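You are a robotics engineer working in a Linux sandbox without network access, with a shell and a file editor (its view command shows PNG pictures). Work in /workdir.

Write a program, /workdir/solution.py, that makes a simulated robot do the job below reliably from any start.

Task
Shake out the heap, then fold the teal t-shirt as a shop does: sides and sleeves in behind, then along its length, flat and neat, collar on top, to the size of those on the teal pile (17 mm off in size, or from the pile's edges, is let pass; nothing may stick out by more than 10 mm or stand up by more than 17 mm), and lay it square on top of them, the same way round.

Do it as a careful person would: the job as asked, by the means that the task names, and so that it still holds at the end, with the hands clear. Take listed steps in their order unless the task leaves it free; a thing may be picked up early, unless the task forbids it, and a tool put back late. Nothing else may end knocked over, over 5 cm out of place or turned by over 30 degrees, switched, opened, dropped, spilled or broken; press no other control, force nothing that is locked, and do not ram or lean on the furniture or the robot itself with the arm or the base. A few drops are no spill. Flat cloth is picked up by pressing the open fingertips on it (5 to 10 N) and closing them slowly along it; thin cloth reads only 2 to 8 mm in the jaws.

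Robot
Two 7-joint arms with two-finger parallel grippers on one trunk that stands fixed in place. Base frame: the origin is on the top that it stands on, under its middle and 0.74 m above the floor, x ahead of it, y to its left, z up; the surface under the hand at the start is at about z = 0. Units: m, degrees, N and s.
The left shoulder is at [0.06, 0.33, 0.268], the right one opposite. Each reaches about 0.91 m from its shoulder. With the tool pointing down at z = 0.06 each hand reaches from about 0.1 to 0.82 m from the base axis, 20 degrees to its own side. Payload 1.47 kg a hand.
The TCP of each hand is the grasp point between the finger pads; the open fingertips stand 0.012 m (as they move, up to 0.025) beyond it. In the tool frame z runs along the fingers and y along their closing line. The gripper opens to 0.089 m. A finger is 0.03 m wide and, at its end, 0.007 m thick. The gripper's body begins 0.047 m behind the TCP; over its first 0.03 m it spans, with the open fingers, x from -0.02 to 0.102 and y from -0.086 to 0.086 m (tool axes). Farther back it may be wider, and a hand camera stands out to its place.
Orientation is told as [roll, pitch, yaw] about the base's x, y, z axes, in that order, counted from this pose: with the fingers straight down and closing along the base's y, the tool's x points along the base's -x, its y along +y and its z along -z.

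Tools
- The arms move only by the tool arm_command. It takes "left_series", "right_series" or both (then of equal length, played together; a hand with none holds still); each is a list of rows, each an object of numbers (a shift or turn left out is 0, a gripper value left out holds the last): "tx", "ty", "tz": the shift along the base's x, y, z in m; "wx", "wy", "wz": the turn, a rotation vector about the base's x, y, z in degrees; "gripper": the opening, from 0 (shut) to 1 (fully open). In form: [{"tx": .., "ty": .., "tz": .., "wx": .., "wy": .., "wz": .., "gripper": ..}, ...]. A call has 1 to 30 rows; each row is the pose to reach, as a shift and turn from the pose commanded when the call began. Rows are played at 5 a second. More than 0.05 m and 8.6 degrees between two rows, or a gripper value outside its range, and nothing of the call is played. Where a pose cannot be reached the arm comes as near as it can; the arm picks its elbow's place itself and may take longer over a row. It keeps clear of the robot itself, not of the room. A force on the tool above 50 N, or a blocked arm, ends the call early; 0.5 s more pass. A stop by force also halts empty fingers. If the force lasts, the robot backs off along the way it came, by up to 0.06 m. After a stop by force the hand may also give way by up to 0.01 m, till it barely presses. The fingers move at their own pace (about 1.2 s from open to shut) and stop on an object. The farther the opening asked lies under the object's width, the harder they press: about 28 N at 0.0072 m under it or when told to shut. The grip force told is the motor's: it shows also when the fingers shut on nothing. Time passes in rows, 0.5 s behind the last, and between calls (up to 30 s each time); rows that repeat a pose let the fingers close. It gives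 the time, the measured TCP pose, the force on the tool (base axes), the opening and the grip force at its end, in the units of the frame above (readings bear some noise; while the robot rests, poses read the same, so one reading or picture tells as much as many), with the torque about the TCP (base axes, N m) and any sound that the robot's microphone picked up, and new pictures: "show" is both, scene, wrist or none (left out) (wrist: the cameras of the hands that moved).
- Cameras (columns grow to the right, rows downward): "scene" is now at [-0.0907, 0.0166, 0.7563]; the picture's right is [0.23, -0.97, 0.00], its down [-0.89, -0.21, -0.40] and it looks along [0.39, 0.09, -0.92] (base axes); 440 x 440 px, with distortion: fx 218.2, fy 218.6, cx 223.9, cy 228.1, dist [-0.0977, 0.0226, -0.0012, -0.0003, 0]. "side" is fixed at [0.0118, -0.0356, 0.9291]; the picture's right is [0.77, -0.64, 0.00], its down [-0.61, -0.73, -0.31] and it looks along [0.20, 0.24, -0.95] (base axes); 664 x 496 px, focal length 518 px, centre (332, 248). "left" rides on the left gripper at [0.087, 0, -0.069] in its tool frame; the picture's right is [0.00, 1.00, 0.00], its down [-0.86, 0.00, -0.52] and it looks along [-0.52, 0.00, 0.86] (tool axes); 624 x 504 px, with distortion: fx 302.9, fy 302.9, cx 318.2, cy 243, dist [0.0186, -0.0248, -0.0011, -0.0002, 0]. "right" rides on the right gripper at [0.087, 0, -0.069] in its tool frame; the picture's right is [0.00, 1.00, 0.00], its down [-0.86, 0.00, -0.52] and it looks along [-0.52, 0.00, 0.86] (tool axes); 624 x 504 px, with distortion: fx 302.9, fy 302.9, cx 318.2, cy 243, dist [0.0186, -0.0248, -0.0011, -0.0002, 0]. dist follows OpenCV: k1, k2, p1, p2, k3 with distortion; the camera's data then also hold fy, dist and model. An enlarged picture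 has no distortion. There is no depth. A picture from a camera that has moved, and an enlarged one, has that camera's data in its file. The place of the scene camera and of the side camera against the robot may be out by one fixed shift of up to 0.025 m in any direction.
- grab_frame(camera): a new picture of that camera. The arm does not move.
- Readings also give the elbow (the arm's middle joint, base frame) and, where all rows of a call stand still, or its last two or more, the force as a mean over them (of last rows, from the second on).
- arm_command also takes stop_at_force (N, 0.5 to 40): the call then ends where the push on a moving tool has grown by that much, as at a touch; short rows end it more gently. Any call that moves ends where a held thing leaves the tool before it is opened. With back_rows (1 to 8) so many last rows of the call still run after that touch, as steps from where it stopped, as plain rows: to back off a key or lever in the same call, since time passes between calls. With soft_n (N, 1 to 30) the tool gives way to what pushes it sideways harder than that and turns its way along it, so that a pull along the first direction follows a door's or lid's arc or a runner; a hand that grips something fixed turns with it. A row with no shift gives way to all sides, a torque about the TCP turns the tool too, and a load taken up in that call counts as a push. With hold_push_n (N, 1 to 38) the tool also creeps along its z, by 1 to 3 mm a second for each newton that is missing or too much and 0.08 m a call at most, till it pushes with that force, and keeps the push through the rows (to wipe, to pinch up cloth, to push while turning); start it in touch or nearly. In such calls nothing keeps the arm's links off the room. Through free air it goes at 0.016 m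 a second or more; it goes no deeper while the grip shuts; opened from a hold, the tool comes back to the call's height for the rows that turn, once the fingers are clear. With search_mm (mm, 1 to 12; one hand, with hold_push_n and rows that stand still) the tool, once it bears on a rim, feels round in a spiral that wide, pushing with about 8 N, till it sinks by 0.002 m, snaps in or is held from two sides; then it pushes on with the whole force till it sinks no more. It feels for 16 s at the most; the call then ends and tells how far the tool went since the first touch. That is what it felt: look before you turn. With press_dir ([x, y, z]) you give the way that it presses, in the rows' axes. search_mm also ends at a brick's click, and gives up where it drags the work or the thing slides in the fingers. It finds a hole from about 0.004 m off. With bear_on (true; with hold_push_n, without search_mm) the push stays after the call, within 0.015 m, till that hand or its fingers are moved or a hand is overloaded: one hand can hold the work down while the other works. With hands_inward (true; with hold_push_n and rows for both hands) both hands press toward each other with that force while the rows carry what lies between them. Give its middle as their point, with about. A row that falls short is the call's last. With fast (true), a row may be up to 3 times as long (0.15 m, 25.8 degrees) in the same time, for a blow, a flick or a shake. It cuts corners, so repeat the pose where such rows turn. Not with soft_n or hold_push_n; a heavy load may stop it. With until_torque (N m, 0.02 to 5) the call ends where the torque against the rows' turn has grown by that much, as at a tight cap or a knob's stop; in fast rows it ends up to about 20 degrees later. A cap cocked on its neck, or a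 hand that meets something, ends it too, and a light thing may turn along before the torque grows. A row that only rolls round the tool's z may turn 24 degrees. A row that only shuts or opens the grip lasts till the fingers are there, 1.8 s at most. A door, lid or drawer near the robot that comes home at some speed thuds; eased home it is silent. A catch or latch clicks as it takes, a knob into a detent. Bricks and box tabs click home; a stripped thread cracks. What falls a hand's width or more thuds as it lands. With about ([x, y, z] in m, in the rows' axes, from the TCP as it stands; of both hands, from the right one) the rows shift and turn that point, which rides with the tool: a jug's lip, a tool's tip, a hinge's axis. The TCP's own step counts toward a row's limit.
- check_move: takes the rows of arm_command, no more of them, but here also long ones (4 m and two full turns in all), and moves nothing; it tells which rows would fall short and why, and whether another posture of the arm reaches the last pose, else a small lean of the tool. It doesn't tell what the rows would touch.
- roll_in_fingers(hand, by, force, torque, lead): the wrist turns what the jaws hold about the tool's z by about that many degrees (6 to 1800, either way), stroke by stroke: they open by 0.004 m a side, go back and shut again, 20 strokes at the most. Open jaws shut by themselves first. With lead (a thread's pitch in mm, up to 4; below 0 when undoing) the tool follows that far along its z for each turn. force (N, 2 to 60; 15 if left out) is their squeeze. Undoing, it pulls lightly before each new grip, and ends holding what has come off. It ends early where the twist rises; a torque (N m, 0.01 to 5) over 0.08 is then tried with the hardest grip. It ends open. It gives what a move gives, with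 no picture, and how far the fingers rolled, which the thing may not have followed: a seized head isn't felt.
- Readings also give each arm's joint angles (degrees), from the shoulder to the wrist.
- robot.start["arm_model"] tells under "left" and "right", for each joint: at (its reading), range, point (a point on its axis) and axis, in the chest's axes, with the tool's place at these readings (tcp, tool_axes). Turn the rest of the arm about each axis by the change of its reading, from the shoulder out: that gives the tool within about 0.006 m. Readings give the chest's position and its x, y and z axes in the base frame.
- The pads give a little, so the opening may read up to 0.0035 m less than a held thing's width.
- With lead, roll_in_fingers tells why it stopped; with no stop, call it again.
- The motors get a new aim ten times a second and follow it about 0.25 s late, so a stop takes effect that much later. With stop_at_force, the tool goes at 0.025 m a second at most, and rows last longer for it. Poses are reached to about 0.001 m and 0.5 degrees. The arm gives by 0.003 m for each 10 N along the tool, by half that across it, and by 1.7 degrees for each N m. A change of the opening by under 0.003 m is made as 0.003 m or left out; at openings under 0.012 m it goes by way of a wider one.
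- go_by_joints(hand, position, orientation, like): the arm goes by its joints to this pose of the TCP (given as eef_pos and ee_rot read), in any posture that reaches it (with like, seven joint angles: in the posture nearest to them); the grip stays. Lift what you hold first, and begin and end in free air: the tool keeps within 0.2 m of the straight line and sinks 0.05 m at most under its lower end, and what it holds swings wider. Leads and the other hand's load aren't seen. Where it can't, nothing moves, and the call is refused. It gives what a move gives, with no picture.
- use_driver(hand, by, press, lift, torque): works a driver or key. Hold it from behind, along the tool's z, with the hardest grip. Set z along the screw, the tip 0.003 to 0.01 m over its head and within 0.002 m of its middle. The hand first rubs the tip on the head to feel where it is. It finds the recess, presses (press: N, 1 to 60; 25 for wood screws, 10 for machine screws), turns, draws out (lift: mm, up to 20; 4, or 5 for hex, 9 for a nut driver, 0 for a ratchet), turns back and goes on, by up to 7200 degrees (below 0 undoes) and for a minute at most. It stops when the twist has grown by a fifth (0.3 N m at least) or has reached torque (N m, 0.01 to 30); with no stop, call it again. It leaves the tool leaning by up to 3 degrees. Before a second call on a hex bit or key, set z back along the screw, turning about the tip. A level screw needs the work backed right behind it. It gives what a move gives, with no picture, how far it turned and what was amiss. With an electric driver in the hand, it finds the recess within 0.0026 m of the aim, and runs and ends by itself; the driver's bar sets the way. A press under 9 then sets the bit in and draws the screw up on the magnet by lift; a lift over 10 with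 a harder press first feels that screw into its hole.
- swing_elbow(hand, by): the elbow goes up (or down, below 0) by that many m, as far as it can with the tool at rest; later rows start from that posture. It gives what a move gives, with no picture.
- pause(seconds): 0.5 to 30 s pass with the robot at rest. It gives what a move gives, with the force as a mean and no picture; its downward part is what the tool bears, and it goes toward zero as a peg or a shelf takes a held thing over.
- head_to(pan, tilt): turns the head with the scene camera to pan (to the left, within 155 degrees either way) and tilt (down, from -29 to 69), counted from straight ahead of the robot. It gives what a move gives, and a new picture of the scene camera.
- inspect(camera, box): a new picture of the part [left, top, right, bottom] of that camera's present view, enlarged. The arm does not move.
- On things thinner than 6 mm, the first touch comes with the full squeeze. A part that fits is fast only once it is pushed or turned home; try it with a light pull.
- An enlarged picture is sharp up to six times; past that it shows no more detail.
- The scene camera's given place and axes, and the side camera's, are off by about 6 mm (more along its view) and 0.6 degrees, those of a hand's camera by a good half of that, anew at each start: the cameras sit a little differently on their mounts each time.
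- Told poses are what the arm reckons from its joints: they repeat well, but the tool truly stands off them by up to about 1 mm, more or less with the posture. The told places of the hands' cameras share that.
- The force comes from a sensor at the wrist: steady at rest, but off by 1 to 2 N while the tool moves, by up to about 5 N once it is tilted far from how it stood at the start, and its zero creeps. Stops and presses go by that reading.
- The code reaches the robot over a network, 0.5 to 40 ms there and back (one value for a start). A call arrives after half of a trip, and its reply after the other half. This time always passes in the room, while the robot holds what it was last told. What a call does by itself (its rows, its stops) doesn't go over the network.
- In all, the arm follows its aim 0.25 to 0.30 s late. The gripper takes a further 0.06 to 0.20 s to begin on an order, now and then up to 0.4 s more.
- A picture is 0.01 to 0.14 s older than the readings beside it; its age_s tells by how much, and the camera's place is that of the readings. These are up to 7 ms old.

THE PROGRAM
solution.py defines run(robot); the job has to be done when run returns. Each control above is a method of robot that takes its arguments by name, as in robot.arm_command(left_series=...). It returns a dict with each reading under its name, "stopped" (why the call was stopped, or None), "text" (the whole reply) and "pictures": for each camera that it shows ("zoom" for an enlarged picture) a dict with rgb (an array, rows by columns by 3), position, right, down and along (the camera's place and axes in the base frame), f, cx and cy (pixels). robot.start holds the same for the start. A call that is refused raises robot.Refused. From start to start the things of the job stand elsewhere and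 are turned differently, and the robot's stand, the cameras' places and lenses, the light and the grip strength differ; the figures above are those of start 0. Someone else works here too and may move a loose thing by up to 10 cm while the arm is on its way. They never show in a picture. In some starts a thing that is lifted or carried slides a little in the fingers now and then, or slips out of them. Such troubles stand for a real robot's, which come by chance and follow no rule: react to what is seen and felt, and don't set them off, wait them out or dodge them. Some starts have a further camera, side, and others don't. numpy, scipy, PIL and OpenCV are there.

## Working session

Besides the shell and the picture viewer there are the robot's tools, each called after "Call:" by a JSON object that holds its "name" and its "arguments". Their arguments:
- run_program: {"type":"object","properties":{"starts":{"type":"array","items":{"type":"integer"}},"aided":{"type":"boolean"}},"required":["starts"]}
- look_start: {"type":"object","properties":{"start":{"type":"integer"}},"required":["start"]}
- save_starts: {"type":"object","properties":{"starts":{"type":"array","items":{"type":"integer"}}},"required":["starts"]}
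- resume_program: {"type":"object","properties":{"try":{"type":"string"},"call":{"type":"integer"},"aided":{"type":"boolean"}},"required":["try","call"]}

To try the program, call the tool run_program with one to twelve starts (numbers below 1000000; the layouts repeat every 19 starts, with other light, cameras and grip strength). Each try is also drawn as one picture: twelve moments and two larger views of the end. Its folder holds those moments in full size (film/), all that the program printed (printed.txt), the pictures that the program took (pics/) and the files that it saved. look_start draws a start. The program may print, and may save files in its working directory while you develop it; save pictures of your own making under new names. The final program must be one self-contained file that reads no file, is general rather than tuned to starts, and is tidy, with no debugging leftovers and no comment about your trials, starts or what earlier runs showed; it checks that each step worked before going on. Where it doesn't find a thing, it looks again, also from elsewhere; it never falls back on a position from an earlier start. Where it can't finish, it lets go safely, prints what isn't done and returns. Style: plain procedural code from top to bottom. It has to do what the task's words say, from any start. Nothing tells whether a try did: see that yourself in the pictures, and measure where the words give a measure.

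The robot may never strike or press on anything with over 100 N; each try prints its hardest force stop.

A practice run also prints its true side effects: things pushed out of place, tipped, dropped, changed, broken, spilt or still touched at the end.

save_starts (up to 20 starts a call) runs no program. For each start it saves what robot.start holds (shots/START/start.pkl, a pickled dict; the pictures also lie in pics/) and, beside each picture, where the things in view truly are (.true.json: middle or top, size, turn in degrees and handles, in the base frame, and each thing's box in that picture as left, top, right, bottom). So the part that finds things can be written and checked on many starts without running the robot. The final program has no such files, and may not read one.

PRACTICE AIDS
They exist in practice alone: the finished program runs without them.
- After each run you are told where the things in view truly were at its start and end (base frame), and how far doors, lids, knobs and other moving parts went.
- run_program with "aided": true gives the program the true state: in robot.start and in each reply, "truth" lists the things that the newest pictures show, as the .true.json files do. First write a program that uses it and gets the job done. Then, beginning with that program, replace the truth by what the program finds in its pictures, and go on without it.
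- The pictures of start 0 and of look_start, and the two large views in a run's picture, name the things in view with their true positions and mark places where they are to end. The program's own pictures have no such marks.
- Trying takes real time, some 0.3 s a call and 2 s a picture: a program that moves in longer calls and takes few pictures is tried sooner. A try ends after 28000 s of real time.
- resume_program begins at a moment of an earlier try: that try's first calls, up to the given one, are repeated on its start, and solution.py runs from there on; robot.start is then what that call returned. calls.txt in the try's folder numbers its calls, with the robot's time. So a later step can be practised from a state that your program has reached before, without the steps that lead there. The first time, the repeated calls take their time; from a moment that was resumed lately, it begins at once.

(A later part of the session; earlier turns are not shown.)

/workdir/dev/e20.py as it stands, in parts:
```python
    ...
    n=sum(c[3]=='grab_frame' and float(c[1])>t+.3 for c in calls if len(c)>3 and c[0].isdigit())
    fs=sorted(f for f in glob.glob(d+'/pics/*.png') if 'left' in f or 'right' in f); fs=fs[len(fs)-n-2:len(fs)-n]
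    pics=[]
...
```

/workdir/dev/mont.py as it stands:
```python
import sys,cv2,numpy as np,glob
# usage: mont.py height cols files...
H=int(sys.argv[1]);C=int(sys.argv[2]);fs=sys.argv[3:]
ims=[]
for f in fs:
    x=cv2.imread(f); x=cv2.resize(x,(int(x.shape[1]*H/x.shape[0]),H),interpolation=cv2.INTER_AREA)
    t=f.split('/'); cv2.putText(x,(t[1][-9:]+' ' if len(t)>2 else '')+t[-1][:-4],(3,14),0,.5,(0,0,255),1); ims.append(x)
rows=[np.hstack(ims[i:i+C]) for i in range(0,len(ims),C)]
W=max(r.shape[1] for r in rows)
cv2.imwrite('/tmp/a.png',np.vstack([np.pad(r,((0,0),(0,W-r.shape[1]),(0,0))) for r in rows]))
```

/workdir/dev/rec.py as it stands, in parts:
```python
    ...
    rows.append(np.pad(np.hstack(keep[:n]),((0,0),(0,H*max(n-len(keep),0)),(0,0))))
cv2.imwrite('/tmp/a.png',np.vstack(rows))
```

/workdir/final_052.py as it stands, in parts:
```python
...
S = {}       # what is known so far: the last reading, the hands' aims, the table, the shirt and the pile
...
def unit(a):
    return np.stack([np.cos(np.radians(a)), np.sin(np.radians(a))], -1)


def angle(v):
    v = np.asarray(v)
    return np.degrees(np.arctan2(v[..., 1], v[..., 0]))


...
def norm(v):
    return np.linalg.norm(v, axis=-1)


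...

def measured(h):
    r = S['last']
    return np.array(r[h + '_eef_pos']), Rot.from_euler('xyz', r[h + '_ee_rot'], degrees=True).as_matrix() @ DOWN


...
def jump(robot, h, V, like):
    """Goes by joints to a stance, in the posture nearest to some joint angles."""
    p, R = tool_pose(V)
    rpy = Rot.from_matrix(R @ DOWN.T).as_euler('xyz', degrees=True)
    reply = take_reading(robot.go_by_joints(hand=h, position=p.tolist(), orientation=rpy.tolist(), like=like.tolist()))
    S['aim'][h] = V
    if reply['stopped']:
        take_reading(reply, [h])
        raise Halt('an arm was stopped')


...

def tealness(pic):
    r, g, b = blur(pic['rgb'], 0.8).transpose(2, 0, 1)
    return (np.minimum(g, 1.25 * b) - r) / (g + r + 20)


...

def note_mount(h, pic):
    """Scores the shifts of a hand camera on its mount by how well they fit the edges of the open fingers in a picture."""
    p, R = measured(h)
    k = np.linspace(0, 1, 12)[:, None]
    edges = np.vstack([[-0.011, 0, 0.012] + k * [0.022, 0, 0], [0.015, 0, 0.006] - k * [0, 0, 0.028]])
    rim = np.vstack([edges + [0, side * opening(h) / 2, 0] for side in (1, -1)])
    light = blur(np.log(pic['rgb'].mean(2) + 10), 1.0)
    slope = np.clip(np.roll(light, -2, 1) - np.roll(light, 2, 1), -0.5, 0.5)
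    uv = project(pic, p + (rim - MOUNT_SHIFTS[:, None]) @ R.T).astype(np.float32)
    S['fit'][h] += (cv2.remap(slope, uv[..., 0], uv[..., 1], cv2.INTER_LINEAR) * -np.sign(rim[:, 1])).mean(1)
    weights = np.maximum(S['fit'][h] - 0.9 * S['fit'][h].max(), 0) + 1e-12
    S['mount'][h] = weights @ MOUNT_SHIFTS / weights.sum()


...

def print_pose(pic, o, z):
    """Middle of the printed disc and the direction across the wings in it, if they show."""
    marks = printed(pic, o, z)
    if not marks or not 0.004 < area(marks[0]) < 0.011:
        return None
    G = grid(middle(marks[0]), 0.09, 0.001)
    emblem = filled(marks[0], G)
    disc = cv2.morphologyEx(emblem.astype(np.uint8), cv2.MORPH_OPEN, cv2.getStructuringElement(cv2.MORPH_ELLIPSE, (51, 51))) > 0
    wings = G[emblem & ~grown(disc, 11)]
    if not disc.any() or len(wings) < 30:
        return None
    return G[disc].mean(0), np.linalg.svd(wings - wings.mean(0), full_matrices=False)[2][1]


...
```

```bash
cd /workdir; cat > dev/e21.py <<'EOF'
# measure the end state of unaided runs against the true pile given in the reply
import sys,glob,json,numpy as np,cv2
g={};exec(open('/workdir/final_052.py').read(),g); S=g['S']; unit=g['unit']; angle=g['angle']
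T=json.load(open(sys.argv[1])); run=T.pop('run')
def load(f):
    p=json.load(open(f[:-4]+'.json')); p={k:np.array(v) if isinstance(v,list) else v for k,v in p.items()}; p['rgb']=cv2.imread(f)[...,::-1].copy(); p['h']='left' if 'left' in f else 'right'; return p
C=np.array([[0,1,0],[-.86,0,-.52],[-.52,0,.86]]); C/=np.linalg.norm(C,axis=1)[:,None]
def toolpose(p):
    R=np.array([p['right'],p['down'],p['along']]).T@C; return p['position']-R@[.087,0,-.069],R
tiles=[]
for k,t in T.items():
    d=f'runs/{run}_start{k}'; fs=sorted(f for f in glob.glob(d+'/pics/*.png') if 'left' in f[-10:] or 'right' in f[-10:])
    pics=[load(f) for f in fs[:2]+fs[-16:]]; S['fit']=dict(left=0.,right=0.); S['mount']={}
    for p in pics:
        g['measured']=lambda h:toolpose(p); g['opening']=lambda h:.0888
        g['note_mount'](p['h'],p)
    for p in pics: p['position']=p['position']+toolpose(p)[1]@S['mount'][p['h']]
    c=np.array(t['pile'][:2]); a=t['pile'][2]+90; F=np.array([unit(a),unit(a+90)])
    # last stereo pair
    for i in range(len(pics)-1,2,-1):
        if pics[i]['h']==pics[i-1]['h'] and abs(np.linalg.norm(pics[i]['position']-pics[i-1]['position'])-.07)<.006 and pics[i]['along']@pics[i-1]['along']>.999: break
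    pair=pics[i-1:i+1]; p=pair[0]
    G=g['grid'](p['position'][:2]+p['along'][:2]*(p['position'][2]-.05)/-p['along'][2],.3,.001); S['pile']=dict(top=.036)
    os_=g['patches'](g['opened'](np.all([g['sample'](q,g['tealness'](q),G,.056)>.06 for q in pair],0),5),G); o=os_[0]
    G=g['grid'](g['middle'](o),.17,.001); H=g['heights'](pair,G,-.006,.105); inner=~g['grown'](~g['filled'](g['hull'](o),G),25)
    Hs=g['blur'](H,5); zd=lambda q:float(np.median(H[np.linalg.norm(G-q,axis=2)<.03]))
    z=zd(g['print_pose'](p,o,.06)[0]); poses=[g['print_pose'](q,o,z) for q in pair]; disc=np.mean([x[0] for x in poses],0)
    last=pics[-1]; G2=g['grid'](c,.2,.001); o2=g['patches'](g['opened'](g['sample'](last,g['tealness'](last),G2,z)>.06,5),G2)[0]; d2,w2=g['print_pose'](last,o2,z)
    w2=w2*np.sign(w2@F[0]); w=poses[0][1]
    # sign of w: the collar is on the far side of the disc from the lettering; take it from the outline's middle
    M=cv2.minAreaRect(o.astype('f4')); 
    best=None
    for s in (1,-1):
        Fw=np.array([unit(angle(s*w)),unit(angle(s*w)+90)]); F2=np.array([unit(angle(w2)),unit(angle(w2)+90)])
        q=(G2-d2)@F2.T@Fw+disc; x=g['sample'](p,p['rgb'][...,0].astype('f4'),q,z); y=g['sample'](last,last['rgb'][...,0].astype('f4'),G2,z); m=np.linalg.norm(G2-d2,axis=2)<.09
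        sc=np.corrcoef(x[m],y[m])[0,1]
        if best is None or sc>best[0]: best=(sc,Fw,F2)
    sc,Fw,F2=best
    topile=lambda P:(((P-disc)@Fw.T@F2+d2)-c)@F.T
    O=topile(o); neck=(np.array(t['neck'][:2])-c)@F.T; mid=(np.array(t['mid'][:2])-c)@F.T
    over=np.array([-O[:,0].min()-.1145,O[:,1].max()-.0945,-O[:,1].min()-.0945,O[:,0].max()-.1145])
    Tp=topile(G[(Hs>.044)&inner]); cov=np.array([-Tp[:,0].min()-.1145,Tp[:,1].max()-.0945,-Tp[:,1].min()-.0945,Tp[:,0].max()-.1145])+.012
    hh=Hs[inner&(Hs>.044)]
    print(k,'ncc %.2f'%sc,'mid',np.round(1000*mid),'neck',np.round(1000*neck),'disc',np.round(1000*(d2-c)@F.T),'turn %.0f'%((angle(w2)-a+180)%360-180),'outline-edge',np.round(1000*over),'top-edge',np.round(1000*cov),'z med/max',np.round(1000*np.array([np.median(hh),hh.max()])))
    Q=g['grid']([0,0],.16,.0008); W=(Q@F+c-d2)@F2.T@Fw+disc
    im=np.mean([g['sample'](q,q['rgb'].astype('f4'),W,.056) for q in pair[:1]],0).astype('u1')[...,::-1].copy()
    px=lambda P:tuple(int(v) for v in np.unravel_index(np.linalg.norm(Q-P,axis=2).argmin(),Q.shape[:2])[::-1])
    for e,col in ((0,(0,0,255)),(.017,(0,255,255)),(-.017,(0,255,255))): cv2.rectangle(im,px(np.array([.1145+e,.0945+e])),px(-np.array([.1145+e,.0945+e])),col,1)
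    cv2.circle(im,px(neck),3,(255,0,255),-1); cv2.putText(im,k,(3,14),0,.5,(0,0,255),1); tiles.append(im)
tiles+=[tiles[0]*0]*(-len(tiles)%4)
cv2.imwrite('/tmp/a.png',np.vstack([np.hstack(tiles[i:i+4]) for i in range(0,len(tiles),4)]))
EOF
cat > /tmp/t52.json <<'EOF'
{"run":"052",
"1000":{"mid":[0.139,0.549],"neck":[0.264,0.554],"pile":[0.147,0.55,-82]},
"1001":{"mid":[0.085,0.539],"neck":[0.212,0.548],"pile":[0.106,0.534,-84]},
"1002":{"mid":[0.128,0.568],"neck":[0.249,0.59],"pile":[0.136,0.566,-78]},
"1003":{"mid":[0.127,0.515],"neck":[0.251,0.479],"pile":[0.139,0.507,-101]},
"1004":{"mid":[0.084,0.563],"neck":[0.203,0.627],"pile":[0.103,0.566,-63]},
"1005":{"mid":[0.176,0.558],"neck":[0.297,0.575],"pile":[0.195,0.558,-79]},
"1006":{"mid":[0.112,0.543],"neck":[0.203,0.457],"pile":[0.124,0.533,-129]},
"1007":{"mid":[0.119,0.533],"neck":[0.233,0.487],"pile":[0.128,0.528,-111]},
"1008":{"mid":[0.274,-0.022],"neck":[0.168,0.042],"pile":[0.264,-0.012,64]},
"1009":{"mid":[0.233,-0.101],"neck":[0.133,-0.032],"pile":[0.222,-0.096,59]},
"1010":{"mid":[0.077,0.511],"neck":[0.198,0.486],"pile":[0.09,0.509,-100]},
"1011":{"mid":[0.284,-0.032],"neck":[0.187,0.052],"pile":[0.273,-0.025,55]}}
EOF
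python3 dev/e21.py /tmp/t52.json
```

```text
1000 ncc 0.99 mid [-8.  0.] neck [116. -12.] disc [-3. -9.] turn -1 outline-edge [-2. -1.  0. -2.] top-edge [-4. -3. -2. -4.] z med/max [66. 73.]
1001 ncc 0.98 mid [-20.   7.] neck [107.   3.] disc [-12.   0.] turn 2 outline-edge [ 9.  6. -6. -5.] top-edge [ 6.  3. -9. -8.] z med/max [66. 76.]
1002 ncc 0.98 mid [-7.  4.] neck [116.  -0.] disc [-6.  0.] turn 0 outline-edge [-4.  9. -2. -2.] top-edge [-5.  8. -3. -4.] z med/max [63. 72.]
1003 ncc 0.98 mid [-13.   6.] neck [115.  -6.] disc [-3. -0.] turn 1 outline-edge [ 4.  6. -5.  4.] top-edge [ -1.   1. -10.  -1.] z med/max [62. 71.]
1004 ncc 0.96 mid [-18.   6.] neck [117.   9.] disc [-5.  2.] turn 3 outline-edge [ 9.  5. -5.  1.] top-edge [ 5.  1. -9. -3.] z med/max [63. 74.]
1005 ncc 0.98 mid [-19.   4.] neck [103.  -3.] disc [-16.  -4.] turn 1 outline-edge [ 9. -1. -8. -4.] top-edge [  7.  -4. -11.  -6.] z med/max [66. 74.]
1006 ncc 0.96 mid [-16.   0.] neck [109.  -9.] disc [-11.  -8.] turn 5 outline-edge [ 6.  0.  6. -3.] top-edge [ 2. -4.  1. -7.] z med/max [64. 71.]
1007 ncc 0.96 mid [-10.   1.] neck [113.  -1.] disc [-3.  4.] turn 1 outline-edge [ 1.  3. -2.  2.] top-edge [-3. -2. -7. -2.] z med/max [67. 76.]
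1008 ncc 0.98 mid [-13.   5.] neck [110.  -6.] disc [-4. -3.] turn 2 outline-edge [  3.   5. -12.  -0.] top-edge [ -1.   2. -15.  -5.] z med/max [65. 72.]
1009 ncc 0.98 mid [-12.  -1.] neck [109.  -9.] disc [ -7. -12.] turn -1 outline-edge [ 5.  6. -0. -1.] top-edge [ 1.  2. -4. -5.] z med/max [64. 75.]
1010 ncc 0.95 mid [-13.  -0.] neck [110.  -4.] disc [-11.  -7.] turn 2 outline-edge [8. 6. 3. 3.] top-edge [ 5.  3. -0. -0.] z med/max [65. 80.]
1011 ncc 0.98 mid [-13.  -1.] neck [115. -14.] disc [-1. -9.] turn -0 outline-edge [1. 3. 3. 4.] top-edge [-4. -1. -1. -1.] z med/max [63. 73.]
```

View /tmp/a.png

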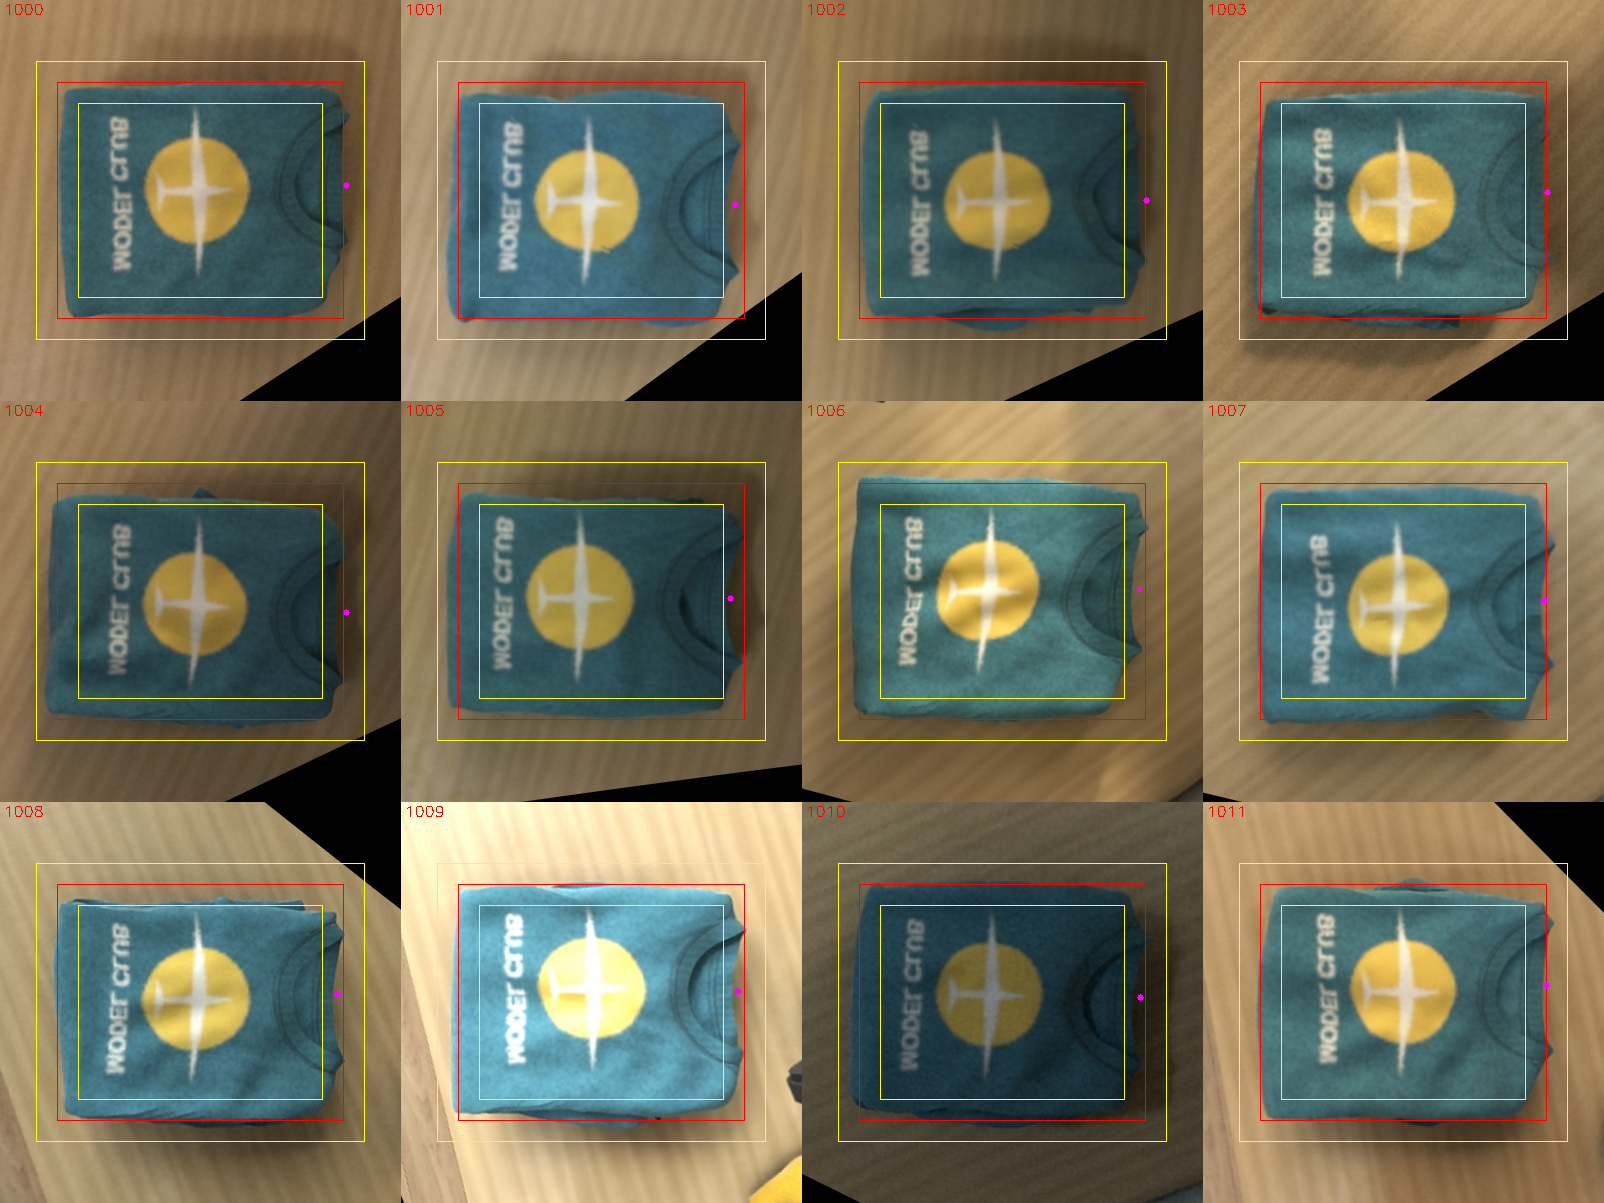

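View /workdir/runs/052_start1009/film.png

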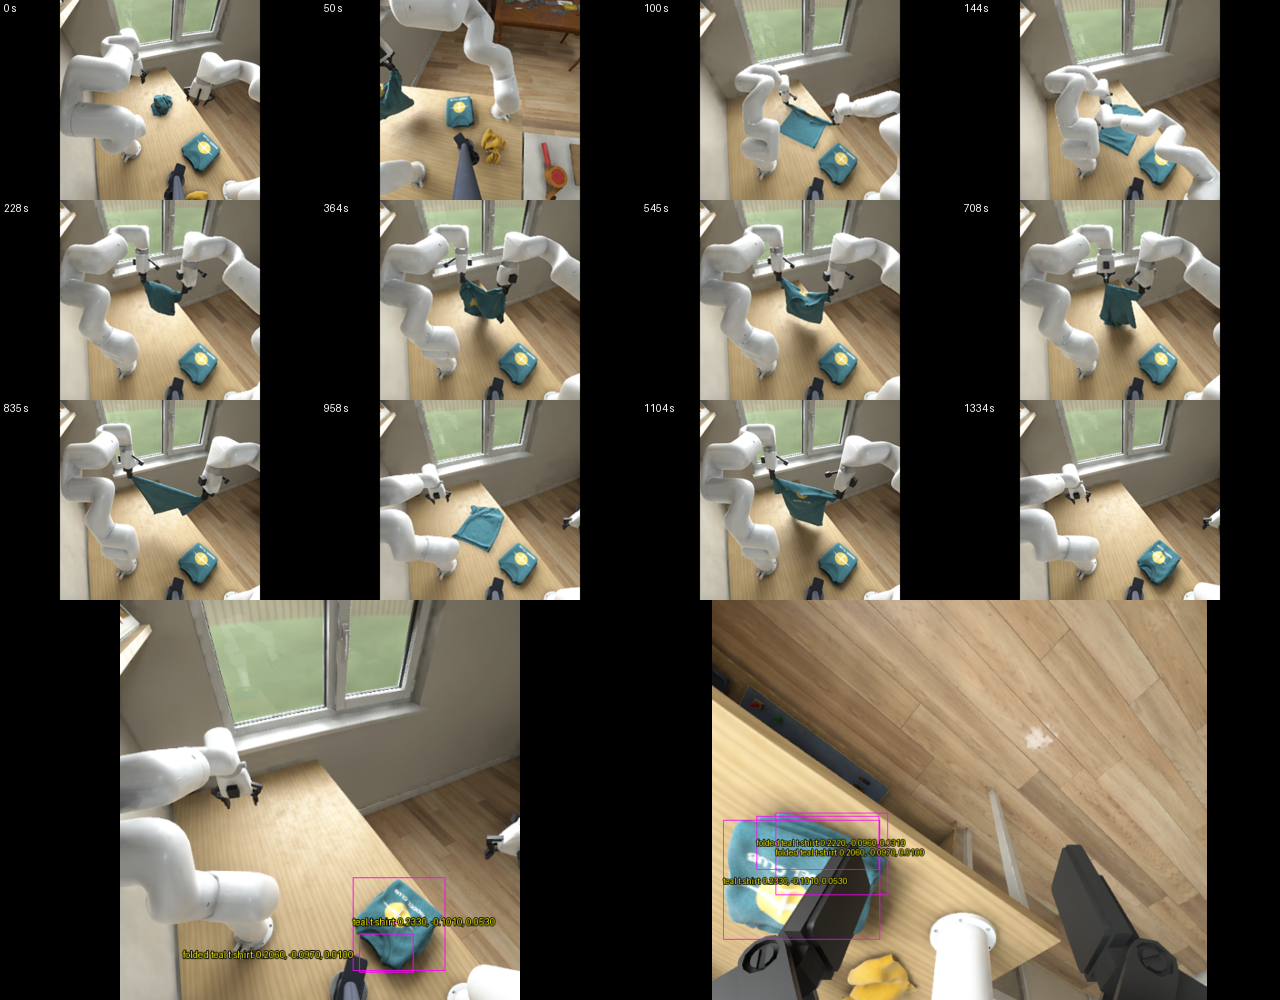

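```bash
cd /workdir; for f in fetch_pile leniency run; do awk "/^def $f\\(/{p=1;print;next} /^def |^[A-Z#]/{p=0} p" solution.py; done; grep -n "not square or not" solution.py; for k in 1005 1008 1009; do ls runs/052_start$k/pics/*.png | xargs -n1 basename | sed -n 5,32p | tr '\n' ' '; echo; done
```

```text
def fetch_pile(robot):
    """Makes sure that the folded shirt is square and of the pile's size, and brings the pile within reach of both hands, if it is not."""
    _, o = see_shirt(robot, z=0.012)
    fold, e, length, width = packet(o, S['e'])
    slant = abs(np.subtract(*(extent(o, fold + 0.03 * e + t * left_of(e), -e) for t in (0.06, -0.06))))
    if max(abs(length - S['pile']['length'] + 0.012) / 0.011, abs(width - S['pile']['width'] + 0.002) / 0.012, slant / 0.0085) > leniency(fetch_pile):
        raise Spoilt('the folded shirt is not square or not of the pile\'s size')
    S['packet'], goals = (fold, e, length), None
    for _ in range(6):
        find_pile(robot, [S['pile']['centre']])
        if carrying_way(fold, e, length, S['pile']['centre'], S['pile']['up'])[0] > 0.004:
            return gauge_pile(robot)
        goals = goals or landings(fold, e, length)
        push_pile(robot, *next_push(*goals, fold + length / 2 * e))
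    raise Halt('the pile does not come within reach')


def leniency(step):
    """A step's checks are strict at first, and ease each time that it has failed."""
    return 1 + 0.15 * S['failed'].count(step)


def run(robot):
    """Takes the steps in order. After a halt a step is tried again; where the shirt is spoilt or was lifted, it is shaken out anew."""
    S.clear()
    S.update(aim={}, model=robot.start['arm_model'], chest=robot.start['chest position'], edges=[], seen=None, drift=dict.fromkeys(HANDS, 0.0),
             fit=dict.fromkeys(HANDS, 0.0), mount={}, likely=[], pile={}, piled=False, pushed=False, failed=[])
    take_reading(robot.start, HANDS)
    halts, unreadable = (Halt, robot.Refused), (ValueError, IndexError, cv2.error)
    k, failed = 0, S['failed']
    while k < len(STEPS) and len(failed) < SETBACKS and failed[-3:] != [put_back] * 3:
        try:
            STEPS[k](robot)
            k += 1
        except (Spoilt, *halts, *unreadable) as why:
            print(f'{STEPS[k].__name__}: {why}')
            failed.append(STEPS[k])
            stuck = failed[-3:] == [STEPS[k]] * 3 and STEPS[k] is not put_back
            if let_go(robot) or stuck or not isinstance(why, halts):
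                k = min(k, STEPS.index(make_room))
            elif STEPS[k] is carry:
                k += 1 if S['piled'] else -1
    if k < len(STEPS):
        print('Not done:', ', '.join(step.__name__.replace('_', ' ') for step in STEPS[k:]))
        try:
            if 'home' in S and STEPS[k] is not put_back:
                put_back(robot)
        except (Spoilt, *halts, *unreadable):
            print('The pile is not back in its place.')
    let_go(robot)
1711:        raise Spoilt('the folded shirt is not square or not of the pile\'s size')
001_scene.png 002_scene.png 006_left.png 007_right.png 012_left.png 014_left.png 016_left.png 019_right.png 031_right.png 046_scene.png 047_zoom.png 052_left.png 073_left.png 085_left.png 095_left.png 106_right.png 127_right.png 132_left.png 149_right.png 154_left.png 167_scene.png 168_zoom.png 172_left.png 187_left.png 190_left.png 192_left.png 206_left.png 211_left.png 
001_scene.png 002_scene.png 006_left.png 007_right.png 010_right.png 012_right.png 014_right.png 017_left.png 038_scene.png 039_zoom.png 044_left.png 057_right.png 070_right.png 081_left.png 097_right.png 103_left.png 121_right.png 135_left.png 141_right.png 155_scene.png 156_zoom.png 160_left.png 173_right.png 190_left.png 199_right.png 201_right.png 210_right.png 213_right.png 
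001_scene.png 002_scene.png 006_left.png 007_right.png 012_left.png 014_left.png 016_left.png 021_left.png 041_scene.png 042_zoom.png 047_right.png 071_left.png 084_right.png 095_right.png 098_right.png 107_right.png 109_right.png 122_right.png 128_left.png 143_left.png 149_left.png 163_right.png 175_left.png 181_left.png 198_left.png 212_right.png 214_right.png 222_left.png 
```

```bash
cd /workdir; R=runs/052_start; python3 dev/mont.py 330 4 ${R}1005/pics/{052_left,073_left,085_left,095_left,106_right}.png ${R}1008/pics/{044_left,057_right,070_right,081_left,097_right}.png ${R}1009/pics/{047_right,071_left,084_right,095_right,098_right,107_right}.png; grep -n "STEPS =" -A2 solution.py
```

```text
1901:STEPS = (survey, make_room, spread, lay_by_hem, check_open, fold_first_side, fold_second_side, fold_length, fetch_pile, carry, neaten, put_back)
1902-SETBACKS = 22       # after so many the job is given up
1903-
```

View /tmp/a.png

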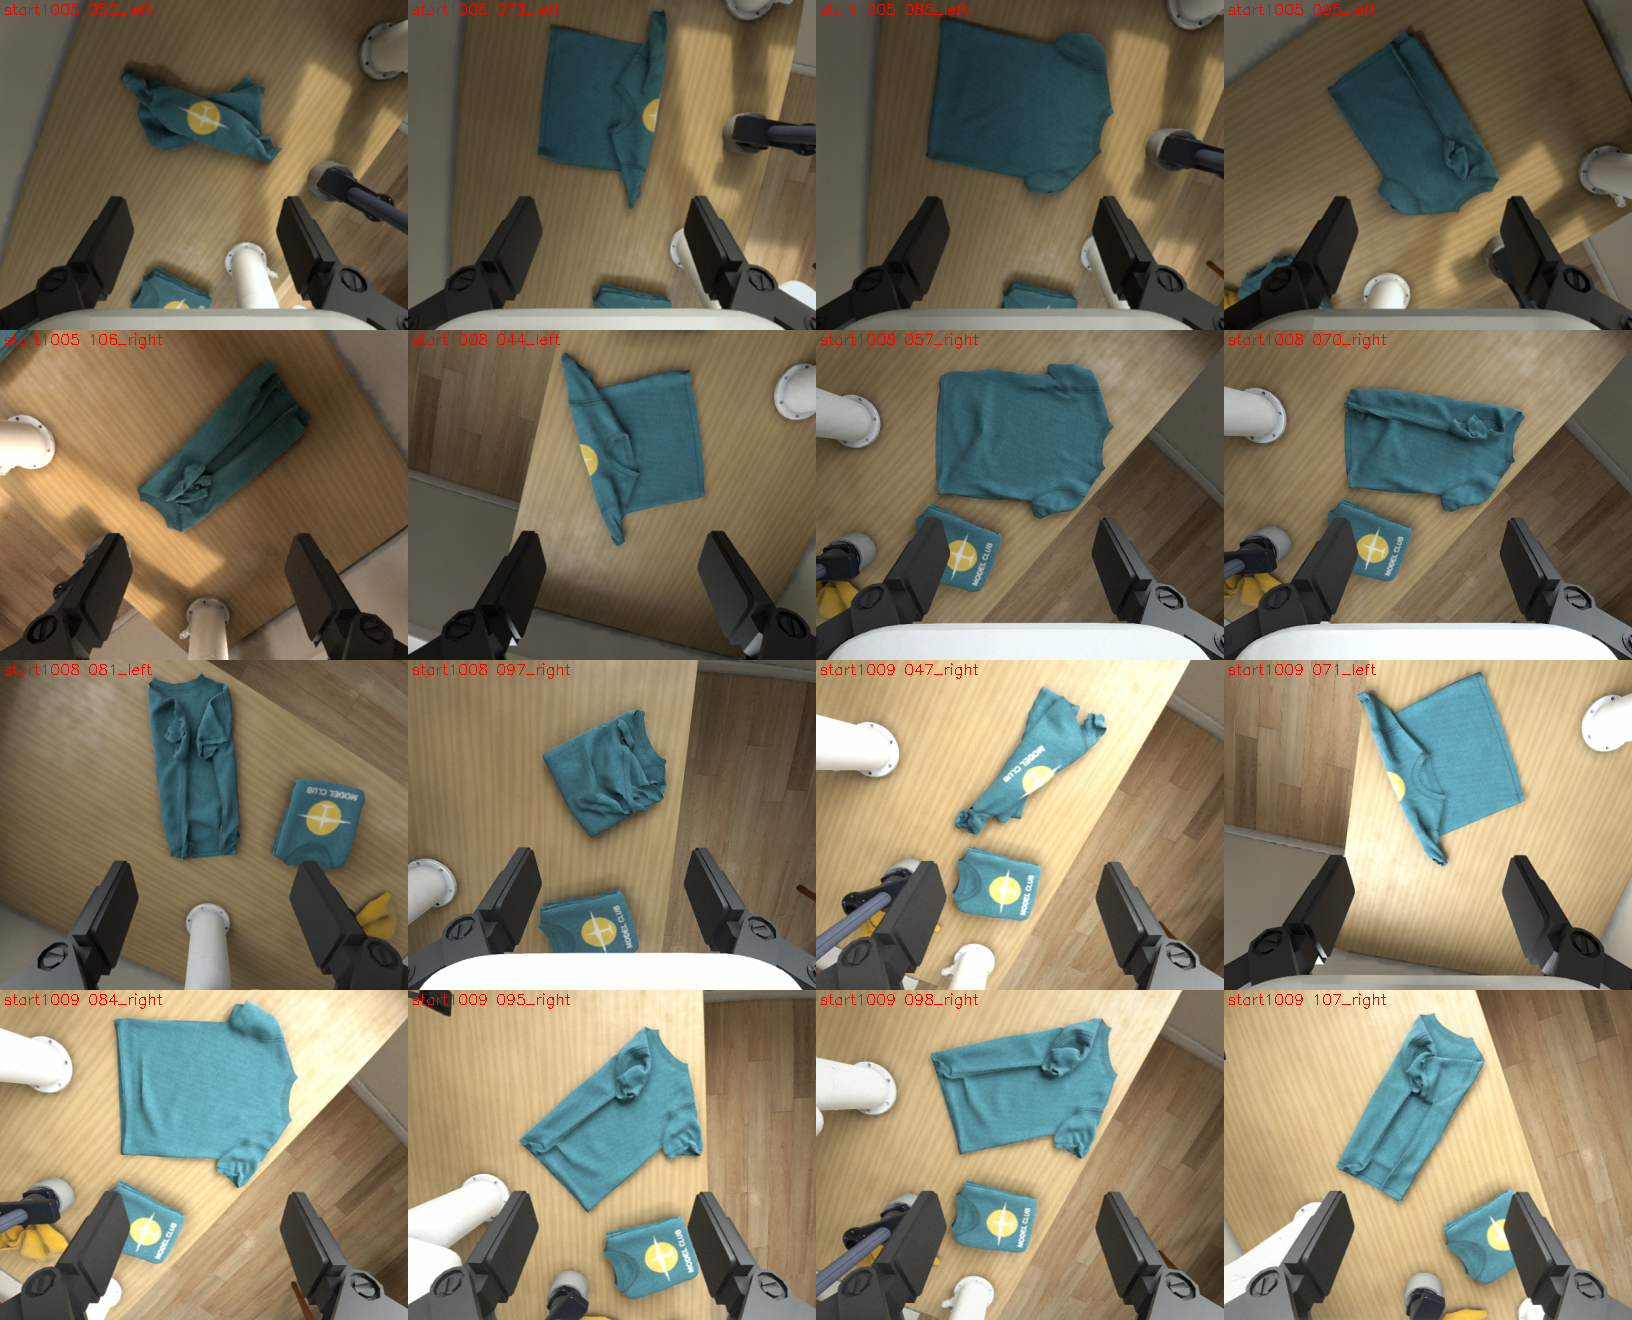

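```bash
cd /workdir; for f in packet see_shirt fold_length gauge_pile; do awk "/^def $f\\(/{p=1;print;next} /^def |^[A-Z#]/{p=0} p" solution.py; done; python3 - <<'EOF'
import glob
for k in (1009,):
    print(' '.join(f.split('/')[-1][:-4] for f in sorted(glob.glob(f'runs/052_start{k}/pics/*.png'))))
EOF
```

```text
def packet(o, e):
    """Middle of the fold, direction to the collar, length and width of the folded shirt."""
    e = unit(straightest(o, angle(e), 25))
    d, c = left_of(e), middle(o)
    c = c - (extent(o, c, -e, 0.06) - 0.04) * e
    sides = extent(o, c, d, 0.025), extent(o, c, -d, 0.025)
    fold = c - 0.04 * e + (sides[0] - sides[1]) / 2 * d
    return fold, e, ((o - fold) @ e).max(), np.ptp(o @ d)


def see_shirt(robot, z=0.003):
    """A picture of the whole shirt from above, and its outline."""
    if S['seen'] is None:
        for attempt in range(4):
            _, pic = look_from_above(robot, S['shirt'], np.clip(0.3 + 0.45 * np.ptp(S['shirt'], axis=0).max(), 0.4, 0.53))
            G = grid(middle(S['shirt']), 0.45, 0.002)
            found = teal_patches(pic, G, z)
            if not found:
                S['shirt'] = head_search(robot)
                continue
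            o = found[0]
            cut = filled(o, G) & grown(sample(pic, past_fingers(pic), G, z) < 0.5, 3)
            S['shirt'], S['seen'] = np.vstack([o] + [ring(p, 0.06) for p in G[cut][::10]]), (pic, o)
            if not cut.any() or attempt > 1:
                break
    if S['seen'] is None:
        raise Spoilt('the shirt is nowhere to be seen')
    return S['seen']


def fold_length(robot):
    """Folds the hem over toward the collar."""
    _, o = see_shirt(robot, z=0.006)
    e = min(unit(angle(S['e']) + np.arange(-15.0, 15.1, 0.25)), key=lambda u: np.ptp(o @ left_of(u)))
    d, c = left_of(e), middle(o)
    back, top = extent(o, c, -e, 0.07), ((o - c) @ e).max()
    if abs(top + back - S['pile']['length']) < 0.04:
        return
    places = c + np.outer([0.02 - back, -0.08, 0.0, top - 0.14, top - 0.1, top - 0.06], e)
    sides = np.array([[extent(o, p, side * d) for side in (1, -1)] for p in places])
    widths, hem = sides.sum(1), places[0] + sides[0] @ [0.5, -0.5] * d
    if np.abs(widths - S['pile']['width']).max() > 0.05 or top + back < BODY_LENGTH - 0.06:
        raise Spoilt('the sides are not folded in evenly')
    line = ((o - hem) @ e).max() - S['pile']['length'] + SHORTER
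    def over(t):
        s = 0.004 - extent(o, hem + t * d, -e, 0.015)
        return hem + s * e + t * d, hem + (2 * line - s - LENGTH_BEND) * e + t * d, d, 0.016
    folds = [over(side * max(widths[0] / 2 - 0.016, 0.066)) for side in (1, -1)]
    if not any(turn_over(robot, folds, spins=(spins, spins), **LENGTH_FOLD) for spins in ((0.0, 12.0, -12.0), CORNER_SPINS[1])):
        raise Spoilt('the hem is out of reach')
    S['shirt'], S['e'] = widened(o[(o - hem) @ e > line], 0.02), e


def gauge_pile(robot):
    """Measures the pile's height, and with it its place and size anew."""
    pile = S['pile']
    pics, G, H = relief(robot, pile['view'], pile['centre'], 0.0, 0.09)
    pile['top'] = float(np.median(H[norm(G - pile['centre']) < 0.07]))
    seen = [pile_in(pic, pile['centre'], pile['top']) or pile for pic in pics]
    pile.update({key: np.mean([one[key] for one in seen], 0) for key in ('centre', 'up', 'length', 'width')})


000_left 000_right 000_scene 000_side 001_scene 002_scene 006_left 007_right 012_left 014_left 016_left 021_left 041_scene 042_zoom 047_right 071_left 084_right 095_right 098_right 107_right 109_right 122_right 128_left 143_left 149_left 163_right 175_left 181_left 198_left 212_right 214_right 222_left 234_scene 235_zoom 239_right 244_right 256_scene 257_zoom 261_right 272_right 281_left 293_right 306_left 316_right 328_right 330_right 339_right 349_right 354_left 369_left 385_left 389_left 395_left 408_scene 409_zoom 413_right 425_right 433_left 444_scene 445_zoom 449_left 461_right 468_left 481_scene 482_zoom 486_left 499_right 507_left 517_scene 518_zoom 522_right 538_right 546_left 557_scene 558_zoom 562_left 567_left 577_scene 578_zoom 582_right 599_left 609_right 618_right 620_right 628_left 633_left 644_right 651_left 653_left 656_left 667_left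 669_left 676_left 679_left 689_left 691_left
```

```bash
cd /workdir; cat > dev/e22.py <<'EOF'
import sys,json,numpy as np,cv2
g={};exec(open('/workdir/final_052.py').read(),g); S=g['S']; unit=g['unit']; angle=g['angle']
def load(f):
    p=json.load(open(f[:-4]+'.json')); p={k:np.array(v) if isinstance(v,list) else v for k,v in p.items()}; p['rgb']=cv2.imread(f)[...,::-1].copy(); return p
tiles=[]
for k,f in [(1005,'127_right'),(1008,'097_right'),(1009,'122_right'),(1009,'349_right'),(1009,'633_left'),(1000,'100_left'),(1008,'199_right')]:
    p=load(f'runs/052_start{k}/pics/{f}.png'); c=p['position'][:2]+p['along'][:2]*p['position'][2]/-p['along'][2]
    G=g['grid'](c,.4,.002); os_=g['patches'](g['opened'](g['sample'](p,g['tealness'](p),G,.012)>.06,3),G); o=min(os_,key=lambda o:np.linalg.norm(g['middle'](o)-c))
    out=[]
    a0=cv2.minAreaRect(o.astype('f4'))[2]
    for a in a0+np.arange(4)*90:
        fold,e,L,W=g['packet'](o,unit(a)); sl=abs(np.subtract(*(g['extent'](o,fold+.03*e+t*g['left_of'](e),-e) for t in(.06,-.06))))
        if L>W: out.append((round(angle(e)),round(1000*L),round(1000*W),round(1000*sl))); ee=e
    print(k,f,out)
    Q=g['grid']([0,0],.16,.0008); W=Q@np.array([ee,g['left_of'](ee)])+g['middle'](o); im=g['sample'](p,p['rgb'],W,.012)[...,::-1].copy(); cv2.putText(im,f'{k} {f}',(3,14),0,.5,(0,0,255),1); tiles.append(im)
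tiles+=[tiles[0]*0]*(-len(tiles)%4)
cv2.imwrite('/tmp/a.png',np.vstack([np.hstack(tiles[i:i+4]) for i in range(0,len(tiles),4)]))
EOF
python3 dev/e22.py; grep -h "^packet" runs/049_*/log.txt | cut -c1-60 | head -20;  grep -h "^pile" runs/049_*/log.txt | grep -o "'length.*}" | sort | uniq -c | sort -rn | head -20
```

```text
1005 127_right [(2, 208, 173, 9), (-179, 213, 174, 3)]
1008 097_right [(162, 210, 198, 3), (-18, 220, 198, 5)]
1009 122_right [(175, 216, 198, 10), (-5, 224, 198, 3)]
1009 349_right [(172, 211, 204, 5), (-8, 221, 204, 0)]
1009 633_left [(170, 418, 184, 1), (-10, 423, 184, 9)]
1000 100_left [(179, 212, 179, 2), (-1, 204, 179, 8)]
1008 199_right [(176, 426, 178, 20), (-4, 429, 178, 14)]
packet 0.217 0.184 fill 0.892 slant 0.0 -178.8
packet 0.21 0.182 fill 0.937 slant 0.0 179.9
packet 0.224 0.186 fill 0.888 slant 0.003 -176.1
packet 0.22 0.188 fill 0.914 slant 0.0 179.5
packet 0.223 0.18 fill 0.903 slant 0.001 -176.6
packet 0.224 0.183 fill 0.918 slant 0.003 179.8
packet 0.211 0.175 fill 0.913 slant 0.0 -178.6
packet 0.213 0.191 fill 0.887 slant 0.004 -15.4
packet 0.217 0.181 fill 0.912 slant 0.002 -5.5
packet 0.215 0.182 fill 0.918 slant 0.0 -177.9
packet 0.222 0.186 fill 0.895 slant 0.002 -17.1
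packet 0.214 0.195 fill 0.902 slant 0.001 -16.1
packet 0.211 0.178 fill 0.901 slant 0.001 -17.6
      4 'length': 0.229, 'width': 0.186}
      3 'length': 0.23, 'width': 0.187}
      3 'length': 0.228, 'width': 0.185}
      2 'length': 0.227, 'width': 0.184}
      2 'length': 0.224, 'width': 0.183}
      1 'length': 0.255, 'width': 0.195}
      1 'length': 0.247, 'width': 0.192}
      1 'length': 0.245, 'width': 0.195}
      1 'length': 0.244, 'width': 0.2}
      1 'length': 0.243, 'width': 0.2}
      1 'length': 0.242, 'width': 0.195}
      1 'length': 0.242, 'width': 0.189}
      1 'length': 0.241, 'width': 0.196}
      1 'length': 0.237, 'width': 0.189}
      1 'length': 0.235, 'width': 0.186}
      1 'length': 0.231, 'width': 0.188}
      1 'length': 0.231, 'width': 0.187}
      1 'length': 0.231, 'width': 0.186}
      1 'length': 0.23, 'width': 0.183}
      1 'length': 0.229, 'width': 0.187}[ WARN:0@0.646] global loadsave.cpp:1063 imwrite_ Unsupported depth image for selected encoder is fallbacked to CV_8U.
```

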